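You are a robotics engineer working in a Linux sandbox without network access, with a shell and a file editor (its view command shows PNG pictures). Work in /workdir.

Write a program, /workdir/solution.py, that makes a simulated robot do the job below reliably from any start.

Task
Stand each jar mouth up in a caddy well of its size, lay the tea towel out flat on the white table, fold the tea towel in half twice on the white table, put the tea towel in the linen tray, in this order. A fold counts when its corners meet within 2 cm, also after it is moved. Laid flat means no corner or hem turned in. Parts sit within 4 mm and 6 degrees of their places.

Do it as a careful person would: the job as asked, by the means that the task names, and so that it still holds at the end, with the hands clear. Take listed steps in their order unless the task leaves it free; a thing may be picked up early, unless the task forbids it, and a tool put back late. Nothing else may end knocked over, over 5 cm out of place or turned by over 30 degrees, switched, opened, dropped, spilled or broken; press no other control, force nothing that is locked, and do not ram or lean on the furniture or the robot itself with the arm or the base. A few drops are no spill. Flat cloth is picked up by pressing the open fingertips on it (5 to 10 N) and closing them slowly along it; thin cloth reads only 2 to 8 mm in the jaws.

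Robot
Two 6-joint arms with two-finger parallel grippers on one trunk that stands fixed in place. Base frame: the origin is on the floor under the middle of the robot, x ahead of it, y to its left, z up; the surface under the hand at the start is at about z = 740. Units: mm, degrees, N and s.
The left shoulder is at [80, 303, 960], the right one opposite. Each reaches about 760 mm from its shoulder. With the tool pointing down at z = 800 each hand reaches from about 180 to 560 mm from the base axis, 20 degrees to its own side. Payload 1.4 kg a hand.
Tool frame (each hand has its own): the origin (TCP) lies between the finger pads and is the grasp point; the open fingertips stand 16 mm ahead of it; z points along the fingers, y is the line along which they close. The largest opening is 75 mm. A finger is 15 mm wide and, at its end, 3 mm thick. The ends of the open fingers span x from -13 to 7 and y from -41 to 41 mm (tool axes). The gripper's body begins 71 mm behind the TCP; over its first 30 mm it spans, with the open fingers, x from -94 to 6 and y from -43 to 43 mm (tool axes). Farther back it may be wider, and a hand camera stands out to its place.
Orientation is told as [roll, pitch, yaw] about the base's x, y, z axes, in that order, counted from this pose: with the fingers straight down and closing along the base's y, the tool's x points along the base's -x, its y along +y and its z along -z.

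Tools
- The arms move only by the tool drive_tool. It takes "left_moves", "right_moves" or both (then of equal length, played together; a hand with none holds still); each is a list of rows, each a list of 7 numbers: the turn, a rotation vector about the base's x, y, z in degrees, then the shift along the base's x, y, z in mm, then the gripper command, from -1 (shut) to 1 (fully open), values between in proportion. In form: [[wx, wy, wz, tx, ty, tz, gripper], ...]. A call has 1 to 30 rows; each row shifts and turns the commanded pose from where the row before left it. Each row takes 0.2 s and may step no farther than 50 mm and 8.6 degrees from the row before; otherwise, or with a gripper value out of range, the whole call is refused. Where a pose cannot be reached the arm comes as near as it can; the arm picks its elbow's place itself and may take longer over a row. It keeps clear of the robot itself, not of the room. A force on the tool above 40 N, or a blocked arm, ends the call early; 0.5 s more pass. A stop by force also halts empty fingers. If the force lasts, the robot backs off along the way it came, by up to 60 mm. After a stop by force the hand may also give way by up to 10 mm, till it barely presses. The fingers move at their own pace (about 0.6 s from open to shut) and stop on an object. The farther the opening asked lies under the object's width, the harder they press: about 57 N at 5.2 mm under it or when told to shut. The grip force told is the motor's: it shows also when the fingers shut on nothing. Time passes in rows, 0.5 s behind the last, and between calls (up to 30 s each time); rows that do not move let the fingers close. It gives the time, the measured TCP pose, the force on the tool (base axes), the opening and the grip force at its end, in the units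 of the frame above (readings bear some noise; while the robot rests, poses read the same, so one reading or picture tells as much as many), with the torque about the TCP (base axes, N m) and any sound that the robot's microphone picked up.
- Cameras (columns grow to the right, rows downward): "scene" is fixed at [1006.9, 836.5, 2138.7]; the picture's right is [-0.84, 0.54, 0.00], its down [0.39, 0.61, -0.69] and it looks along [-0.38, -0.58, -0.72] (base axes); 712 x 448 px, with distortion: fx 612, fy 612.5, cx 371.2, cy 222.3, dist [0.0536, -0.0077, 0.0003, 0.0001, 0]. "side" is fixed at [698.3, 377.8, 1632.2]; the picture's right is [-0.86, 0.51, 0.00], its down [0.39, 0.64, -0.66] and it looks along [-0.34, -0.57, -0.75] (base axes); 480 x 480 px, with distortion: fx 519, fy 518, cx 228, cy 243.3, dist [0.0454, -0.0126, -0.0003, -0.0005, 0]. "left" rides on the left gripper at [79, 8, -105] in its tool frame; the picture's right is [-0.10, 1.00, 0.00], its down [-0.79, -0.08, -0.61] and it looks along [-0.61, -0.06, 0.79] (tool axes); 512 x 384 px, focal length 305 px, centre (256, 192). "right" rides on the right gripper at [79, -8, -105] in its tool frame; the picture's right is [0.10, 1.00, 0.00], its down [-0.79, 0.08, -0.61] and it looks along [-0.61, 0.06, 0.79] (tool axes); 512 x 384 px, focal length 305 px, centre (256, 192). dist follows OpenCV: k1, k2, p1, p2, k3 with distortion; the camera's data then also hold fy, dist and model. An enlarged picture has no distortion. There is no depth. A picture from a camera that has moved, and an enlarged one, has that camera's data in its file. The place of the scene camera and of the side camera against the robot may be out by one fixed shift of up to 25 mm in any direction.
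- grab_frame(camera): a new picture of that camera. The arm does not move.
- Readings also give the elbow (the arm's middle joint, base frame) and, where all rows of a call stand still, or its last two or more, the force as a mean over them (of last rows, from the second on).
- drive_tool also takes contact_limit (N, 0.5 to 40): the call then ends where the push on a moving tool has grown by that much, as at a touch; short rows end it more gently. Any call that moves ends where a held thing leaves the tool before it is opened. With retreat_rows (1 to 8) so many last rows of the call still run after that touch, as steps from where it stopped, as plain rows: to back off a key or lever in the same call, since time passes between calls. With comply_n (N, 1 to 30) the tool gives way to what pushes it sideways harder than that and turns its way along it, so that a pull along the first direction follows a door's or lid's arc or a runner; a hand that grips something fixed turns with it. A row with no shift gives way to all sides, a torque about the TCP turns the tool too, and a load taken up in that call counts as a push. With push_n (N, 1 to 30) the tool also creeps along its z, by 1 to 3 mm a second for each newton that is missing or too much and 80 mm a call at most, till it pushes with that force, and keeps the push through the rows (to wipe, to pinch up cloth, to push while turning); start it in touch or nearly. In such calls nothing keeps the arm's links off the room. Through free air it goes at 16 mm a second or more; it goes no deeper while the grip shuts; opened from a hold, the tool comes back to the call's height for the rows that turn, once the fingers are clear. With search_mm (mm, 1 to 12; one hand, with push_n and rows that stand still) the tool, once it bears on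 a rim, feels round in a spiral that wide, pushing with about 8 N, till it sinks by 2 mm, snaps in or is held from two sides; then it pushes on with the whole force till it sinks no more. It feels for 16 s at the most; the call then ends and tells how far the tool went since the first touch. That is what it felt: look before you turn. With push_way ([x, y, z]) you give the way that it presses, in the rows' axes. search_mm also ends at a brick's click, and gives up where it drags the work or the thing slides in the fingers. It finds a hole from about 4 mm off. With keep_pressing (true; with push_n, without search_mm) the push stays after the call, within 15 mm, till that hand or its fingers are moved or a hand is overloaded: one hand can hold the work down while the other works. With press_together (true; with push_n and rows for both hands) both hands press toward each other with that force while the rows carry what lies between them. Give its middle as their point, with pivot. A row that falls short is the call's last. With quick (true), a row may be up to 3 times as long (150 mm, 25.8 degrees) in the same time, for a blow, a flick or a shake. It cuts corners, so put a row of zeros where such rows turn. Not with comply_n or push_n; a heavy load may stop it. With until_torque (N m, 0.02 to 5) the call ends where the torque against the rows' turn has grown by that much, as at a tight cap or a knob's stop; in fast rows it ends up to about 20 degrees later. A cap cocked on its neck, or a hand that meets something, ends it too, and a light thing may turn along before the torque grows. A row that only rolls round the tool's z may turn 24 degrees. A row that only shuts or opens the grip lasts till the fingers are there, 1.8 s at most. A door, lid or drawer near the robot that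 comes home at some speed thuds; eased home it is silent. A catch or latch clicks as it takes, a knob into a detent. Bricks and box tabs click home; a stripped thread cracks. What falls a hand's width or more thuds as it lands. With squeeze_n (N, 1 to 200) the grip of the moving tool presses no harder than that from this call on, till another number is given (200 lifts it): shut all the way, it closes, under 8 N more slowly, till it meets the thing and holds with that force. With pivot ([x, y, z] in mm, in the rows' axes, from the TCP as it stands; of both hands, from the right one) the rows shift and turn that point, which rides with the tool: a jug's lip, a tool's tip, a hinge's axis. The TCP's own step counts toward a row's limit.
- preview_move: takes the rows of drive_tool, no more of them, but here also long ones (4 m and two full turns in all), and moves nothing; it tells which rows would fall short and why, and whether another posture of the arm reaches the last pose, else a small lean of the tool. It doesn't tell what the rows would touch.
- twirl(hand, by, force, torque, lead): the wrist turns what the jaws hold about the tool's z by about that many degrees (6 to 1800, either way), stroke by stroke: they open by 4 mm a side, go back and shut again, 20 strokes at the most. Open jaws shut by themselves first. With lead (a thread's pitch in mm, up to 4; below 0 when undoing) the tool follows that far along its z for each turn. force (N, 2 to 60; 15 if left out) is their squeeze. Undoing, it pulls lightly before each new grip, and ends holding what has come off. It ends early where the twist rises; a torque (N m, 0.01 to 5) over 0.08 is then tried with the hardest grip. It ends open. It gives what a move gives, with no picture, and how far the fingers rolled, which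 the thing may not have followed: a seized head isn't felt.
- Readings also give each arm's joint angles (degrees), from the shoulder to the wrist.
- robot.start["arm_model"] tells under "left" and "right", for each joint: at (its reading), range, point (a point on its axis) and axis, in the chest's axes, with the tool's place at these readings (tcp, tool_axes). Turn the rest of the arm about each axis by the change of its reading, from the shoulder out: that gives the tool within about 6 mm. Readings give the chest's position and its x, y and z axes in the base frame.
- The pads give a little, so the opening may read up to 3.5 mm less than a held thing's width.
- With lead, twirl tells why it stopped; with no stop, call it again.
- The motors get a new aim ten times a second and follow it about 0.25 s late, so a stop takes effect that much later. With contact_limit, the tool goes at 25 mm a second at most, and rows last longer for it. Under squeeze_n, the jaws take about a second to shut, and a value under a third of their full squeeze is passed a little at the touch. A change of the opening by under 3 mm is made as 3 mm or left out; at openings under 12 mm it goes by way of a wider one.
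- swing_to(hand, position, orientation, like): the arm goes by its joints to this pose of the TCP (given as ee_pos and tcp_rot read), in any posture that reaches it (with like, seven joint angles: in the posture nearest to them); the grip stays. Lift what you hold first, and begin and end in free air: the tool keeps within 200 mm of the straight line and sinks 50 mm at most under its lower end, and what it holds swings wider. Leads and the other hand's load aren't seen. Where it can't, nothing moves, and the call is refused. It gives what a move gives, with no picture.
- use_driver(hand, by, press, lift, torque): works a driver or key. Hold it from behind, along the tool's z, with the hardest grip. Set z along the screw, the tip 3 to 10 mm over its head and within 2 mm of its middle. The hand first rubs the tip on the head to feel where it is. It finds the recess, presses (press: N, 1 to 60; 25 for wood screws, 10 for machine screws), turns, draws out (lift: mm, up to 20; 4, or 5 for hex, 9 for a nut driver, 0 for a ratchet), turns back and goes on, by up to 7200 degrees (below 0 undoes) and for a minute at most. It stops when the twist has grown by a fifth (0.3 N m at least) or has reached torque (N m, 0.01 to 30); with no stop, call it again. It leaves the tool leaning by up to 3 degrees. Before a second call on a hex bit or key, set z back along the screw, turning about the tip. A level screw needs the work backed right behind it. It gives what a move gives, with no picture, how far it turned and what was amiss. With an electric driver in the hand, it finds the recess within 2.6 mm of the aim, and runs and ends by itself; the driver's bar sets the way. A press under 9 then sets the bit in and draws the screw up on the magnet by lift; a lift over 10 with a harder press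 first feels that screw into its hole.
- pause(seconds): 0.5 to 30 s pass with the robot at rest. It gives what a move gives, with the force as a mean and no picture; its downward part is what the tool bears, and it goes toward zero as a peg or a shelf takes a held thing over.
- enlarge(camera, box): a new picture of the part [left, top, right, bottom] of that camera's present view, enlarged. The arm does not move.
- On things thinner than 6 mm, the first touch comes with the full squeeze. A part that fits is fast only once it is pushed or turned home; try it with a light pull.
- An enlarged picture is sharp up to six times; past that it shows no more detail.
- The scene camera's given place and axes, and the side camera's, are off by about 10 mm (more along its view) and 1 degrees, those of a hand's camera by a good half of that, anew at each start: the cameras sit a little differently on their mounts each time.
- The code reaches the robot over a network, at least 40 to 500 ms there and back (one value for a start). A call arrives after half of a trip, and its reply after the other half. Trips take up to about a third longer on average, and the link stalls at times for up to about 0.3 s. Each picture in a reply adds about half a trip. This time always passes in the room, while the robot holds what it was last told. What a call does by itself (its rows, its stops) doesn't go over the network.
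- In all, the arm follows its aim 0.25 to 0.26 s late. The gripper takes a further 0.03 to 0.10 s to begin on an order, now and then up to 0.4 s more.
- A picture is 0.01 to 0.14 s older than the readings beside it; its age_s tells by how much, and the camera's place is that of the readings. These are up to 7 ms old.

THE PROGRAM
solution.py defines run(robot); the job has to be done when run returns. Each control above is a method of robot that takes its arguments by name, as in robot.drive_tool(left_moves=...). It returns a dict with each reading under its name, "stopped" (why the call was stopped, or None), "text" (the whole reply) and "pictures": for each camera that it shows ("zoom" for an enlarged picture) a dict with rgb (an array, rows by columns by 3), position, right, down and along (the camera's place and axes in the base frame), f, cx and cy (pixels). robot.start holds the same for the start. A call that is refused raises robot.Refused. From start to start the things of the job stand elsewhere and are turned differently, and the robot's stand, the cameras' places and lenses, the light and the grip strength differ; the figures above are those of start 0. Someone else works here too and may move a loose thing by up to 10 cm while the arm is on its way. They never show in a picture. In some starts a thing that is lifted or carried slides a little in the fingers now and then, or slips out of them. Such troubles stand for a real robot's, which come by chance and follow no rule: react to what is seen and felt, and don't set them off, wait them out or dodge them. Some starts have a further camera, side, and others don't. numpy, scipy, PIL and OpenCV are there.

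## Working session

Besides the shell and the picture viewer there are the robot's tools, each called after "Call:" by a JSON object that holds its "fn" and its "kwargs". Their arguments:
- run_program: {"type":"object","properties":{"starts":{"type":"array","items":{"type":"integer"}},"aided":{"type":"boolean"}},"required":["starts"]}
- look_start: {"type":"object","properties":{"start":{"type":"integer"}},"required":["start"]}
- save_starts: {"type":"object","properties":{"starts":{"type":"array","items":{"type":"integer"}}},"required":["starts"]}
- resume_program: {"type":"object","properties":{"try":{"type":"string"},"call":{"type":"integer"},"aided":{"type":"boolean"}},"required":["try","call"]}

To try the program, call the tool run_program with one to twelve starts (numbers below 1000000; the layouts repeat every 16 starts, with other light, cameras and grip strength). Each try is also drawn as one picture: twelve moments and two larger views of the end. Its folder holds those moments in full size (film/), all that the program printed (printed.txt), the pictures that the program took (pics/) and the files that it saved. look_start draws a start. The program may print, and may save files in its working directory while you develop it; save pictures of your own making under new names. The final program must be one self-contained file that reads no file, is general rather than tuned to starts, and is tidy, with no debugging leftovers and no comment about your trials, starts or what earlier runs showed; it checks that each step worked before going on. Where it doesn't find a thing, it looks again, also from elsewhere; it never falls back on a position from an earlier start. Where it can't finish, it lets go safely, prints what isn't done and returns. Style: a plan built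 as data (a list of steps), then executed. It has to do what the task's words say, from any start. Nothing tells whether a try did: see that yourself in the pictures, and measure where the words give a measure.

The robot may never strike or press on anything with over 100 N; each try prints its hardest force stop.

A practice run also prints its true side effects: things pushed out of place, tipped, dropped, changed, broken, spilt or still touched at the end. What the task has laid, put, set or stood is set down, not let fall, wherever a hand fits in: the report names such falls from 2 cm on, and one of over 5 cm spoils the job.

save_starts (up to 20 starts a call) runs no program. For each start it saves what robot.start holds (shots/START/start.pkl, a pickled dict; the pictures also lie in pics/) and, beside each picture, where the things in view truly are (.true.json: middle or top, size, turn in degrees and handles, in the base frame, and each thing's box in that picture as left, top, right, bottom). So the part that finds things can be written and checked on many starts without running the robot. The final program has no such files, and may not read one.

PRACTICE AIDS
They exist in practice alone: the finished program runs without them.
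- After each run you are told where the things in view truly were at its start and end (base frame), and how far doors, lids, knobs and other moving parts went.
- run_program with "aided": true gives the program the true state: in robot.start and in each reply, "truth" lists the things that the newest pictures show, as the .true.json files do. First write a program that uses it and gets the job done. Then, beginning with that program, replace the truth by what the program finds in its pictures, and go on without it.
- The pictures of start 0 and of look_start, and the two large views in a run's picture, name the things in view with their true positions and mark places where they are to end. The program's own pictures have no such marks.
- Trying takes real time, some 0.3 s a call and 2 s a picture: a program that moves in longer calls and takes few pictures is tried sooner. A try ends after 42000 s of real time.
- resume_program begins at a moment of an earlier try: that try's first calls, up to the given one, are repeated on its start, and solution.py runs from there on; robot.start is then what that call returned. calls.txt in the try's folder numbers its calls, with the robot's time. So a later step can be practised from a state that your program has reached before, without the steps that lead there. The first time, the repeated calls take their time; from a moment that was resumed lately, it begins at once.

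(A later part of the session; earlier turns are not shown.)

```bash
cd /workdir; cat dev/kit6.py; cat dev/x_smoke.py
```

```text
def halved_work(st):
    """a TowelWork for the halved towel as it truly lies"""
    w=TowelWork(st); tw=w.towel; c=towel_truth(st,SPY)
    along=unit(at_height(c[2]+c[3]-c[0]-c[1],0.)); inward=left_of(along)*np.sign(left_of(along)@(tw.middle-c.mean(0)))
    w.ways=np.array([along+inward,inward]); votes=0
    for patch in w.oblong.loose_corners(TABLE_Z):
        try: K=see_corner(st,patch); best=[]
        except Trouble: continue
        for s in square([-1,1]).reshape(4,2):
            pale=s@np.array([along,inward])
            best.append(max((replace(patch,corner=at_height(x,CLOTH_Z+3),pale=pale,spot=(40,40),half=36).locate(K.view,5)[0],*pale) for x in c[np.argsort(norm(c-patch.corner))[:2]]))
        say('pale',np.round(best,2).tolist()); votes=votes+np.array(best)[:,0]
    w.ways[0]=unit(square([-1,1]).reshape(4,2)[np.argmax(votes)]@np.array([along,inward]))
    return w
exec(open('/workdir/dev/x_full.py').read())
TIME_LIMIT=1e9
def experiment(robot):
    st=take_over(robot,'/workdir/runs/026_start1/t325.pk'); robot.known['tea towel']=pickle.load(open('/workdir/runs/026_start1/t325.pk','rb'))[1]['tea towel']; instrument(robot,st)
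    w=TowelWork(st); st.room.towel=np.array([[450.,0]])+square_steps(150,50)[:,:2]
    say(FLAT.excess(w.towel),w.lies_flat(),w.ways); say(single_corners(st,w.towel)); w.haul(spreads(st,w.towel,CORNER_PINCH,[c for c,f in single_corners(st,w.towel)],w.held,w.corners()[1],0)); say(w.held); w.haul(spreads(st,w.towel,CORNER_PINCH,[],w.held,w.corners()[1],2)); w.haul(spreads(st,w.towel,CORNER_PINCH,[],w.held,w.corners()[1],11)); say(w.held); w.haul([tip_spreads(st,w.towel,np.array(w.towel.tips()[:2]))])
    w.ways=np.array([[.7,.7,0]]); w.fold(halvings,halving_cost,0); say(w.ways)
    w.towel.corners=at_height([[400,-100],[400+310,-100],[710,90],[400,90]],740.)-[90,0,0]; w.ways=np.array([[.7,.7,0],[0,-1,0]]); w.fold(doublings,partial(doubling_cost,5),0); say(w.ways)
    w.towel.corners=at_height([[400,-100],[555,-100],[555,90],[400,90]],740.); w.ways=np.array([[.7,.7,0],[0,-1,0],[1,0,0]]); w.haul_in_place(towings,towing_cost,0); say(w.ways)
    w.towel.corners=at_height([[300,-100],[490,-100],[490,55],[300,55]],740.); w.ways=np.array([[.7,.7,0],[-1,0,0],[0,-1,0]]); w.haul_in_place(towings,towing_cost,0); say(w.ways)
    c=w.oblong.loose_corners(740.); say(c)
    w.haul([nudges(st,Ledge(c[0],20.,12),4)])
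    w.ways=w.ways[:2]; w.has_shape=lambda *a,**k:True
    with suppress(Trouble): w.align(HALVED)
    say(w.offset)
```

```bash
cd /workdir; grep -n "^LAYER\|LAYER *=\|LAYER," src/* | head; grep -n "def watch_work" -A42 dev/kit3.py | cut -c1-260
cp dev/x_full.py dev/x_full_plain.py
python3 - <<'E'
s=open('/workdir/dev/x_full.py').read()
s=s.replace("TIME_CAP=3500; TIME_LIMIT=3300.","TIME_CAP=2900; TIME_LIMIT=3600.")
s=s.replace("def instrument(robot,st):","""VAR={'follow':0.}; RNG=np.random.default_rng(); plain_nudges=nudges
def nudges(station, ledge, layers):
    VAR.update(fence=0,follow=0.,width=round(float(ledge.width)),layers=layers)
    if layers<4: return plain_nudges(station,ledge,layers)
    VAR.update(fence=int(ledge.width<22 and RNG.random()<0.6),follow=0.5*(RNG.random()<0.55))
    if not VAR['fence']: return plain_nudges(station,ledge,layers)
    top, pin, opening = ledge.top, ledge.width + 4, min(NUDGE.parting + 4 + 1.3 * ledge.width, 50)
    spot = top.corner + [opening / 2 + 1.5 - pin, ledge.place] @ top.hems - layers * LAYER / 2 * UP
    pull = partial(Pull, kind=replace(NUDGE, opening=opening, cant=0.85 * layers * LAYER / opening), track=np.array([spot] * 2), sweep=10 * UP,
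                   outward=np.full(2, bearing(-top.hems[0])), mark=replace(top, spot=(45, 45), half=42))
    return [Option(reach_cost(station.room, arm, spot), [pull(arm)], Nudge) for arm in station.arms]
def nudge_run(self, towel):
    (arm,) = self.arms
    self.approach(towel)
    self.press([arm], NUDGE.force)
    out=heading(self.pulls[arm].outward[0]); t0=arm.tip; tool=arm.pose[1]; miss=(t0-arm.tip_at(self.posture(arm,1)))@out; op=arm.opening
    stroke = VAR['follow'] * (arm.opening - NUDGE.parting) * out
    aims = arm.aim + np.outer(np.linspace(0.4, 1, 4), arm.shift_tip(arm.joints, stroke) - arm.joints)
    with suppress(Slip):
        self.rig.send({arm: aims}, np.linspace(arm.opening, NUDGE.parting, 5)[1:])
    say('VARIANT',VAR,'opening %.0f->%.0f'%(op,arm.width),'miss %.1f'%miss,'moved %.1f'%((arm.tip-t0)@out),'dz %.1f'%(arm.tip-t0)[2],'z %.1f'%t0[2],'cant %.1f'%(-np.arcsin(tool[2,1]*np.sign(tool[:,1]@out))/DEG),'out',out[:2].round(2).tolist())
    self.rise([arm])
Nudge.run=nudge_run
def instrument(robot,st):""")
open('/workdir/dev/x_full.py','w').write(s)
E
sed -i 's/    w.haul(\[nudges(st,Ledge(c\[0\],20.,12),4)\])/    for _ in range(4): w.haul([nudges(st,Ledge(c[0],12.,12),4)])/' dev/x_smoke.py
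python3 build.py x_smoke.py; timeout 250 python3 dev/fake.py 1 runs/026_start1/t325.pk; tail -22 /tmp/fake_start1/out.txt | cut -c1-250
```

```text
src/70_towel_see.py:5:CHECK, STRIPE, LAYER = 39.3, 8.6, 2.0
44:def watch_work(st,filming=True):
45-    """logging around the real code"""
46-    def seen(tw,*a,**k):
47-        tw.tag='t%03d'%SPY.n; c=towel_truth(st,SPY) if SPY.truth else None; draw_towel(st,tw,tw.tag+'.png',c); st.last_towel=tw
48-        r=tw.tag,'area %.2f seen %.2f rag %.0f'%(tw.openness,tw.share_seen,tw.raggedness),'sides',side_lengths(tw.corners).round()
49-        if SPY.truth: r+=('true',gaps(c),(c[:,2]-740).round(),'err',norm(tw.corners[:,None,:2]-c[:,:2]).min(0).round(),SPY.known['tea towel'].get('lies_open'))
50-        lite=Towel.__new__(Towel); lite.__dict__.update({k:v for k,v in tw.__dict__.items() if k in('outline','openness','points','middle','footprint','corners')}); lite.stored_hems=tw.hems(); st.lite=lite
51-        save(st,tw.tag)
52-        return r
53-    trace('see_towel',seen)
54-    def sighted(s,h,arm,*a):
55-        mark=h.pulls[arm].mark; t=''
56-        if not mark: return ...
57-        if SPY.truth: c=towel_truth(st,SPY); t=((c[np.argsort(norm(c-mark.corner))[:2]]-mark.corner)@mark.hems.T).round().tolist()
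58-        return arm.name,(mark.hems@s).round(1),'true corners',t
59-    trace('sight',sighted,Haul)
60-    def shot(h,label,cams):
61-        if filming and not isinstance(h,(Slide,Nudge)) and (filming!='folds' or h.pulls[h.arms[0]].kind.strictness>3): film(st,surroundings(at_height(np.mean([p.track[-1] for p in h.pulls.values()],0),TABLE_Z),190),cams,label)
62-    miss=lambda h,arms,k:[(a.tip-a.tip_at(h.posture(a,k))).round().astype(int).tolist() for a in arms]
63-    trace('pinch',lambda r,h,arms:(shot(h,'shut',[arms[0].name+'!']),miss(h,arms,1),grips(h),*state(st))[1:],Haul)
64-    def frame(h,arm):
65-        """true corners (from the bottom up, near ones first) in the axes of a hook: along the hem away from the robot, inward"""
66-        if not SPY.truth or not h.pulls[arm].mark: return ''
67-        c=towel_truth(st,SPY); H=h.pulls[arm].mark.hems; p=np.column_stack([(c-arm.tip)@H.T,c[:,2]-740])
68-        return 'tip z%.0f'%(arm.tip[2]-740)+''.join(' | %d %d %d'%tuple(x) for x in p.round())
69-    trace('lift',lambda r,h,a,n:(shot(h,'lift',[h.arms[0].name+'!']),grips(h),frame(h,h.arms[0]))[1:] if isinstance(h,Doubling) else ...,Haul)
70-    trace('ramp',lambda r,h,a,o:(shot(h,'ramp',[h.arms[0].name+'!']),a.width,frame(h,h.arms[0]))[1:] if isinstance(h,Hooking) else ...,Haul)
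71-    trace('clamp',lambda r,h,a,*n:(shot(h,'clamp',[a.name+'!']),grips(h),frame(h,a))[1:],Haul)
72-    trace('stretch',lambda r,h,a,b:('span %.0f'%h.span(b),'top %.0f'%(h.arms[0].tip_at(h.paths[h.arms[0]][b])[2]-740),'planned %.0f'%norm(np.subtract(*[p.track[-1] for p in h.pulls.values()])),grips(h)),Spreading)
73-    trace('carry',lambda r,h:(miss(h,h.arms,-2),grips(h),*state(st)),Haul)
74-    def wrap_run(C):
75-        old=C.run
76-        def run(h,towel):
77-            say('HAUL',show_haul(h))
78-            if getattr(towel,'tag',0) and C is not Hooking: draw_towel(st,towel,towel.tag+'.png',towel_truth(st,SPY) if SPY.truth else None,h)
79-            try: old(h,towel)
80-            except Trouble as e: say('haul TROUBLE',e); raise
81-            shot(h,'free',[h.arms[1].name+'!'] if C is Hooking else ['scene'])
82-            if SPY.truth:
83-                way=unit(at_height(h.pulls[h.arms[-1]].sweep,0.)+1e-6); c=towel_truth(st,SPY); say('done',*state(st),grips(h) if C is Hooking else '',('local',local(c,way)) if np.ptp(c,axis=0).max()<80 else '')
84-        C.run=run
85-    for C in (Haul,Slide,Nudge,Towing,Hooking,Doubling): wrap_run(C)
86-    def drawn(K,top,label):
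3647 lines
[745 4338s r142 c143] done [[498, -9, 5], [476, -156, 15], [518, -58, 59], [550, 125, 1]] [149, 194, 144, 116, 76, 291]  
[753 4358s r145 c145] SAVED t753 after call 753
[753 4358s r145 c145] see_towel ('t753', 'area 0.20 seen 1.00 rag 11', 'sides', array([113., 223., 108., 214.]), 'true', [149, 194, 144, 116, 76, 291], array([ 5., 15., 59.,  1.]), 'err', array([ 72., 220., 122.,  70.]), 0.24)
[772 4423s r146 c147] ledges 8@28 9@16 n1 at [263. 164.] top [-3.  8.] true 
[772 4423s r146 c147] ledges 22@12 -0@12 n0 at [472. 221.] top [22. -3.] true 
[772 4423s r146 c147] HAUL Nudge NUDGE c0.3 gap999 turn0 l [462 192]>[462 192]
[777 4435s r148 c148] sight ('left', array([4.1, 7. ]), 'true corners', [[74.0, -76.0], [208.0, -23.0]])
[814 4614s r148 c149] VARIANT {'follow': 0.0, 'fence': 0, 'width': 22, 'layers': 2} opening 44->20 miss -1.9 moved 0.0 dz -0.0 z 929.2 cant 30.3 out [0.01, 1.0]
[816 4620s r148 c149] done [[498, -9, 5], [476, -156, 15], [518, -58, 59], [550, 125, 1]] [149, 194, 144, 116, 76, 291]  
[824 4640s r150 c151] SAVED t824 after call 824
[824 4640s r150 c151] see_towel ('t824', 'area 0.36 seen 1.00 rag 111', 'sides', array([266., 256., 266., 256.]), 'true', [149, 194, 144, 116, 76, 291], array([ 5., 15., 59.,  1.]), 'err', array([90., 88., 37., 53.]), 0.24)
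[839 4687s r151 c152] ledges -0@12 -0@12 n0 at [ 585. -113.] top [-2. -2.] true 
[839 4687s r151 c152] ledges 10@12 10@20 n0 at [584. 198.] top [11. -1.] true 
[839 4687s r151 c152] HAUL Nudge NUDGE c0.9 gap999 turn0 l [560 186]>[560 186]
[845 4702s r153 c153] sight ('left', array([0., 0.]), 'true corners', [[26.0, 73.0], [84.0, 205.0]])
[881 4884s r153 c154] VARIANT {'follow': 0.0, 'fence': 0, 'width': 10, 'layers': 2} opening 33->20 miss -133.1 moved -0.1 dz 0.1 z 850.5 cant -15.0 out [1.0, 0.04]
[883 4892s r153 c154] done [[498, -9, 5], [476, -156, 15], [518, -58, 59], [550, 125, 1]] [149, 194, 144, 116, 76, 291]  
[891 4908s r155 c156] SAVED t891 after call 891
[891 4908s r155 c156] see_towel ('t891', 'area 0.54 seen 1.00 rag 162', 'sides', array([317., 417., 317., 417.]), 'true', [149, 194, 144, 116, 76, 291], array([ 5., 15., 59.,  1.]), 'err', array([223., 198., 187., 167.]), 0.24)
[899 4937s r155 c156] align TROUBLE a corner of the tea towel is not in sight
[899 4937s r155 c156] 0.0
[899 4937s r155 c156] END maxrss 333
```

```bash
cd /workdir; cat src/62_jar_move.py
```

```text
# --------------------------------------------------------------------------------- moving the jars

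CARRY_Z = CADDY_TOP + 28
ENTRY_TILT = 13 * DEG


def straight(arm, start, goal):
    """A joint path along which the tool goes straight from one posture to another."""
    (here, axes), (there, goal_axes) = arm.forward(start), arm.forward(goal)
    shares = np.linspace(0, 1, 14)[:, None]
    return arm.inverse(here + shares * (there - here), from_rotvec(shares * to_rotvec(goal_axes @ axes.T)) @ axes)


class JarMove:
    """Takes one jar from the table to its well."""

    def __init__(self, station, transfer):
        self.station, self.rig, self.room = station, station.rig, station.room
        self.plan, self.arm, self.jar, self.kind = transfer, transfer.arm, transfer.jar, transfer.jar.kind
        self.camera, self.well = station.cameras[self.arm.name], transfer.goal.well
        self.foot_in_tool = self.axes_in_tool = None

    @property
    def foot(self):
        position, tool = self.arm.pose
        return position + tool @ self.foot_in_tool

    @property
    def is_held(self):
        return abs(self.arm.width - 2 * self.kind.radius + 1.5) < 4

    @property
    def mouth(self):
        return at_height(well_foot(self.room.caddy, self.well), CADDY_TOP)

    def holding(self, foot, yaw, tilt=np.zeros(3)):
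        """Joint angles that bring the held jar's foot to a place, its top leaning along `tilt`."""
        tool = attitude(yaw, self.plan.lean)
        tool = tilted(tilt) @ tilted(-tilt_of(tool @ self.axes_in_tool[:, 2])) @ tool
        return self.arm.inverse(foot - tool @ self.foot_in_tool, tool)

    def gaps(self, joints, *ignore):
        """Distance from the arm to the room, and from the held jar to all but the caddy."""
        position, tool = self.arm.forward(joints)
        beads = self.foot_in_tool + np.outer([0.1, 0.5, 0.8], self.kind.height * self.axes_in_tool[:, 2])
        beads = position[..., None, :] + beads @ np.swapaxes(tool, -1, -2)
        return np.minimum(self.station.clearance(self.arm, joints, self.arm.width, (self.jar, *ignore)),
                          self.room.free_space(beads, (self.jar, self.room.caddy)).min(axis=-1) - self.kind.radius)

    def move(self, goal, speed=0.3, within=None, rest=1):
        self.rig.follow({self.arm: straight(self.arm, self.arm.joints, goal)}, speed, rest=rest)
        if within:
            self.rig.settle({self.arm: goal}, within, FINGERTIP if self.foot_in_tool is None else self.foot_in_tool)

    def sight_jar(self, foot, axes, spreads):
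        lowest = CADDY_TOP * (self.room.caddy.outside(foot) < 0)
        foot, axes, clarity = measure_jar(self.station.look(self.camera), self.kind, foot, axes, spreads, lowest)
        if clarity < 0.27:
            raise Trouble(f"a {self.kind.name} jar is not where it should be")
        return foot, axes

    def check_hold(self):
        if not self.is_held:
            raise Trouble(f"the fingers do not hold the {self.kind.name} jar")

    def sight_in_hand(self, foot, axes, shift, turn):
        self.check_hold()
        foot, axes = self.sight_jar(foot, axes, [shift, 1, shift, 0.3 * DEG, turn, 0])
        position, tool = self.arm.pose
        return (foot - position) @ tool, tool.T @ axes

    def pick(self):
        arm, foot, axes = self.arm, self.jar.foot, tilted(self.jar.tilt) @ turn_about(2, self.plan.pick_yaw)
        sway = 0 if self.jar.is_upright else 2 * DEG

        def grip(rise):
            return jar_grip(arm, self.kind, foot + rise * UP, axes, self.plan.lean)

        self.station.park(self.rig.other(arm))
        arm.opening = jar_opening(self.kind, 10)
        self.station.travel(arm, grip(JAR_HOVER), rest=2)
        foot, axes = self.sight_jar(foot, axes, [*(5 - 2.5 * abs(axes[2])), sway, sway, 0])
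        self.move(grip(48), within=3)
        self.move(grip(0), within=2.5)
        foot, axes = self.sight_jar(foot, axes, [*(3 - abs(axes[2])), sway, 0, 0])
        self.rig.settle({arm: grip(0)}, 2)
        self.rig.set_jaws({arm: 2 * self.kind.radius - 14})
        foot += axes[:, 1] * ((arm.pose[0] - foot) @ axes[:, 1]) / 2
        self.foot_in_tool, self.axes_in_tool = self.sight_in_hand(foot, axes, 1.5, 0.3 * DEG)

    def check_grip(self):
        """Notes it if the jar has slid in the fingers; tells whether it has."""
        foot, axes = self.sight_in_hand(self.foot, self.arm.pose[1] @ self.axes_in_tool, 3, 4 * DEG)
        slid = norm(foot - self.foot_in_tool) > 2.5
        if slid:
            self.foot_in_tool, self.axes_in_tool = foot, axes
        return slid

    def carry(self, goal, yaw):
        """Takes the jar to above a place, round the other jars and over them only if it must."""
        arm, random = self.arm, self.station.random
        tilt = tilt_of(arm.pose[1] @ self.axes_in_tool[:, 2])
        present_yaw = arm.joints[0] + wrap(bearing(tilted(-tilt) @ arm.pose[1][:, 1]) - np.pi / 2 - arm.joints[0])
        direct = np.linspace([*self.foot[:2], present_yaw, *tilt], [*goal[:2], yaw, 0, 0, 0], 4)
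        scales = [1, 1, 0.004, 0.002 * norm(tilt), 0.002 * norm(tilt), 0]
        ways = [direct + np.pad(random.normal(0, spread, (2, 6)) * scales, ((1, 1), (0, 0)))
                for spread in np.linspace(0, 130, 200)]
        for rise, way in itertools.product((0, 45, 85), ways):
            way = resample(way, np.arange(4), np.linspace(0, 3, 46))
            feet = at_height(way, CARRY_Z + rise + self.kind.radius * np.sin(norm(way[:, 3:])))
            path = self.holding(feet, way[:, 2], way[:, 3:])
            gaps = np.minimum(self.gaps(path), self.room.from_towel(feet) - self.kind.radius + rise)
            needed = np.minimum(gaps[0] + 0.1 * norm(feet - feet[0]), gaps[-1] + 0.1 * norm(feet - feet[-1]))
            if (arm.slack(path) > -2 * DEG).all() and (gaps > np.minimum(needed - 2, 14)).all():
                self.move(path[0], within=4)
                self.rig.follow({arm: path}, speed=0.45, rest=2)
                return
        raise Trouble(f"there is no clear way for the {self.kind.name} jar")

    def lookout(self):
        """The place near its well at which the held jar lets the camera see most of the caddy."""
        feet = at_height(self.mouth, CARRY_Z) + square_steps(100, 20)
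        joints = self.holding(feet, np.full(len(feet), self.plan.place_yaw))
        eyes, axes = self.arm.camera(joints)
        points, normals, _ = self.room.caddy.edges
        shown = self.camera.clear_of_fingers(points, (eyes, axes)) & ~behind_jar(eyes, points, self.kind, feet)
        for jar in self.room.jars:
            shown &= ~behind_jar(eyes, points, jar.kind, jar.foot) | (jar is self.jar)
        evidence = np.linalg.eigvalsh(np.einsum("fp,pi,pj->fij", shown, normals[:, :2], normals[:, :2]))[:, 0]
        usable = (self.gaps(joints) > 15) & (self.arm.slack(joints) > 0)
        return feet[(np.minimum(evidence, 16) * usable - 0.05 * norm(feet - self.mouth)).argmax()]

    def find_well(self):
        """Where the mouth of the well lies for this arm; follows the caddy if it has moved."""
        room = self.room
        for _ in range(3):
            self.carry(self.lookout(), self.plan.place_yaw)
            self.check_grip()
            view, mouth = self.station.look(self.camera), self.mouth
            jars = [Jar(self.kind, self.foot) if jar is self.jar else jar for jar in room.jars]
            change, clarity = measure_caddy(view, room.caddy, jars, mouth, [7, 7, 2, 0.25 * DEG, 0.25 * DEG, 2 * DEG])
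            if clarity > 0.42:
                middle = mouth + change[:3] + turn_about(2, change[5]) @ (room.caddy.middle - mouth)
                room.move_caddy([*middle[:2], room.caddy.place[2] + change[5]])
                return mouth + change[:3]
            locate_caddy(self.station, [self.rig.other(self.arm)], [view])
            self.station.park(self.rig.other(self.arm))
        raise Trouble("the well is not in sight")

    def twist_to(self, start, goal, tilts, turns):
        """Slides the jar while twisting it to and fro, which undoes the friction at the well's rim."""
        shares = np.linspace(0, 1, 8 * turns + 1)[1:]
        yaws = self.plan.place_yaw + 5 * DEG * np.sin(2 * np.pi * turns * shares)
        feet, tilts = (first + np.outer(shares, last - first) for first, last in ((start, goal), tilts))
        self.rig.follow({self.arm: self.holding(feet, yaws, tilts)}, speed=0.45)

    def enter(self, mouth):
        """Dips the low edge of the tilted jar into the well, slides it to the wall and rights it."""
        ways, yaw = heading(self.plan.place_yaw + np.arange(8) * np.pi / 4), self.plan.place_yaw
        joints = np.array([self.holding(mouth + step * ways - 6 * UP, np.full(8, yaw), ENTRY_TILT * ways)
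                           for step in (-7, 3)])
        merit = np.minimum(self.gaps(joints, self.room.caddy), 12 + 4 * self.arm.slack(joints) / DEG).min(axis=0).clip(max=12)
        way = ways[(merit + 3 * abs(ways @ heading(yaw + np.pi / 2)) + self.station.random.random(8)).argmax()]
        tilt, upright = ENTRY_TILT * way, np.zeros(3)
        self.move(self.holding(mouth - 5.5 * way + 13 * UP, yaw, tilt), 0.5, within=2.5)
        dipped, at_wall, sunk = (mouth + step * way - depth * UP for step, depth in ((-3, 6), (7, 9), (3, 15)))
        self.move(self.holding(dipped, yaw, tilt), speed=0.15)
        self.twist_to(dipped, at_wall, (tilt, tilt), 1)
        if self.foot[2] > mouth[2] - 6:
            self.twist_to(at_wall, at_wall + 6 * way - 2 * UP, (tilt, tilt), 1)
        self.twist_to(at_wall, sunk, (tilt, upright), 2)
        if -9.5 < self.foot[2] - mouth[2] < -3.5:
            self.twist_to(sunk + 5 * np.cross(way, UP), sunk - 9 * way - 5 * np.cross(way, UP), (upright, upright), 2)
        self.check_grip()
        return self.foot[2] < mouth[2] - 9.5

    def seat(self, mouth):
        """Lowers the jar to the floor of the well that it has entered; tells whether it got there."""
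        floor = mouth[2] - CADDY_TOP + WELL_FLOOR
        for depth in (3, 8):
            self.twist_to(self.foot, at_height((self.foot + mouth) / 2, floor - depth), np.zeros((2, 3)), 1)
            if self.foot[2] < floor + 4:
                return True
        return False

    def release(self):
        """Lets go of the jar, lifts the hand and returns where the jar is seen to stand upright."""
        arm, foot = self.arm, self.foot
        self.rig.follow({arm: [arm.joints]})
        self.foot_in_tool, self.jar.tilt = None, np.zeros(3)
        self.rig.set_jaws({arm: jar_opening(self.kind, 9)})
        position, tool = arm.pose
        self.move(arm.inverse(position + JAR_HOVER * UP, tool), rest=2)
        return self.sight_jar(foot, np.eye(3), [3, 3, 3, 0, 0, 0])[0]

    def set_down(self, foot, yaw):
        self.carry(foot, yaw)
        self.move(self.holding(at_height(foot, TABLE_Z + 6), yaw), within=3)
        self.move(self.holding(at_height(foot, TABLE_Z - 5), yaw), speed=0.15, rest=2)
        self.jar.foot = at_height(self.foot, TABLE_Z)
        self.release()

    def refuge(self):
        """The nearest free spot of the table on which the held jar can be stood."""
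        spots = table_points(self.room.table, 30)
        joints = self.holding(spots, np.full(len(spots), self.plan.place_yaw))
        margin = np.min([self.gaps(joints), 20 + 5 * self.arm.slack(joints) / DEG,
                         self.room.open_table(spots) - 30, self.room.from_towel(spots) - 30], axis=0)
        return spots[(np.minimum(margin, 25) - 0.02 * norm(spots - self.foot)).argmax()]

    def insert(self):
        for _ in range(5):
            mouth = self.find_well()
            self.carry(mouth, self.plan.place_yaw)
            if self.enter(mouth) and self.seat(mouth):
                self.jar.foot = well_foot(self.room.caddy, self.well)
                if abs(self.release()[2] - mouth[2] + CADDY_TOP - WELL_FLOOR) > 10:
                    raise Trouble(f"the {self.kind.name} jar does not stand on its well's floor")
                self.jar.well = self.well
                return
            self.twist_to(self.foot, at_height(self.foot, CARRY_Z), np.zeros((2, 3)), 1)
        raise Trouble(f"the {self.kind.name} jar does not go into its well")

    def give_up(self):
        """Stands the jar on the table if it is still in the fingers, be it only by its neck."""
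        hangs_by_neck, axis = 5.5 <= 2 * self.kind.radius - self.arm.width < 12, self.axes_in_tool[:, 2]
        if hangs_by_neck:
            self.foot_in_tool = self.foot_in_tool - axis * (self.kind.height + 4 + self.foot_in_tool @ axis)
        if self.is_held or hangs_by_neck:
            self.set_down(self.refuge(), self.plan.place_yaw)
        else:
            self.jar.foot = at_height(self.foot, TABLE_Z)

    def run(self):
        self.pick()
        try:
            self.move(self.arm.shift_tip(self.arm.joints, (CARRY_Z - self.foot[2]) * UP), rest=2)
            self.check_hold()
            if self.well is None:
                self.set_down(self.plan.goal.foot, self.plan.place_yaw)
            else:
                self.insert()
        except Trouble:
            if self.foot_in_tool is not None:
                self.give_up()
            raise


def stand_jars(station):
    """Puts the jars into their wells one by one, and looks for them anew after any trouble."""
    room, troubles = station.room, []
    for _ in range(16):
        if not room.free_wells:
            return
        try:
            JarMove(station, JarPlanner(station).next_transfer()).run()
        except Trouble as trouble:
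            troubles.append(trouble)
            if len(troubles) == 7:
                break
            station.let_go()
            look_for_jars(station)
    raise Trouble(f"not all jars are in their wells: {troubles[-1] if troubles else 'they are out of reach'}")
```

```bash
cd /workdir; grep -c "'layers': 4" /tmp/fake_start1/out.txt; grep "'layers': 4" /tmp/fake_start1/out.txt | cut -c1-200; grep -c Traceback /tmp/fake_start1/out.txt; sed -i "s/watch_work(st,'folds')/watch_work(st,False)/" dev/x_full.py; python3 build.py x_full.py
```

```text
4
[579 3643s r131 c132] VARIANT {'follow': 0.5, 'fence': 0, 'width': 12, 'layers': 4} opening 36->20 miss -2.3 moved 5.2 dz 2.0 z 922.6 cant 32.8 out [-0.18, 0.98]
[633 3867s r135 c135] VARIANT {'follow': 0.0, 'fence': 0, 'width': 12, 'layers': 4} opening 36->20 miss -2.3 moved -0.0 dz 0.0 z 922.6 cant 32.8 out [-0.18, 0.98]
[688 4101s r138 c139] VARIANT {'follow': 0.0, 'fence': 1, 'width': 12, 'layers': 4} opening 40->20 miss -2.4 moved 0.0 dz 0.0 z 922.4 cant 35.3 out [-0.18, 0.98]
[743 4332s r142 c143] VARIANT {'follow': 0.5, 'fence': 1, 'width': 12, 'layers': 4} opening 40->20 miss -2.4 moved 6.4 dz 2.7 z 922.4 cant 35.3 out [-0.18, 0.98]
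0
3688 lines
```

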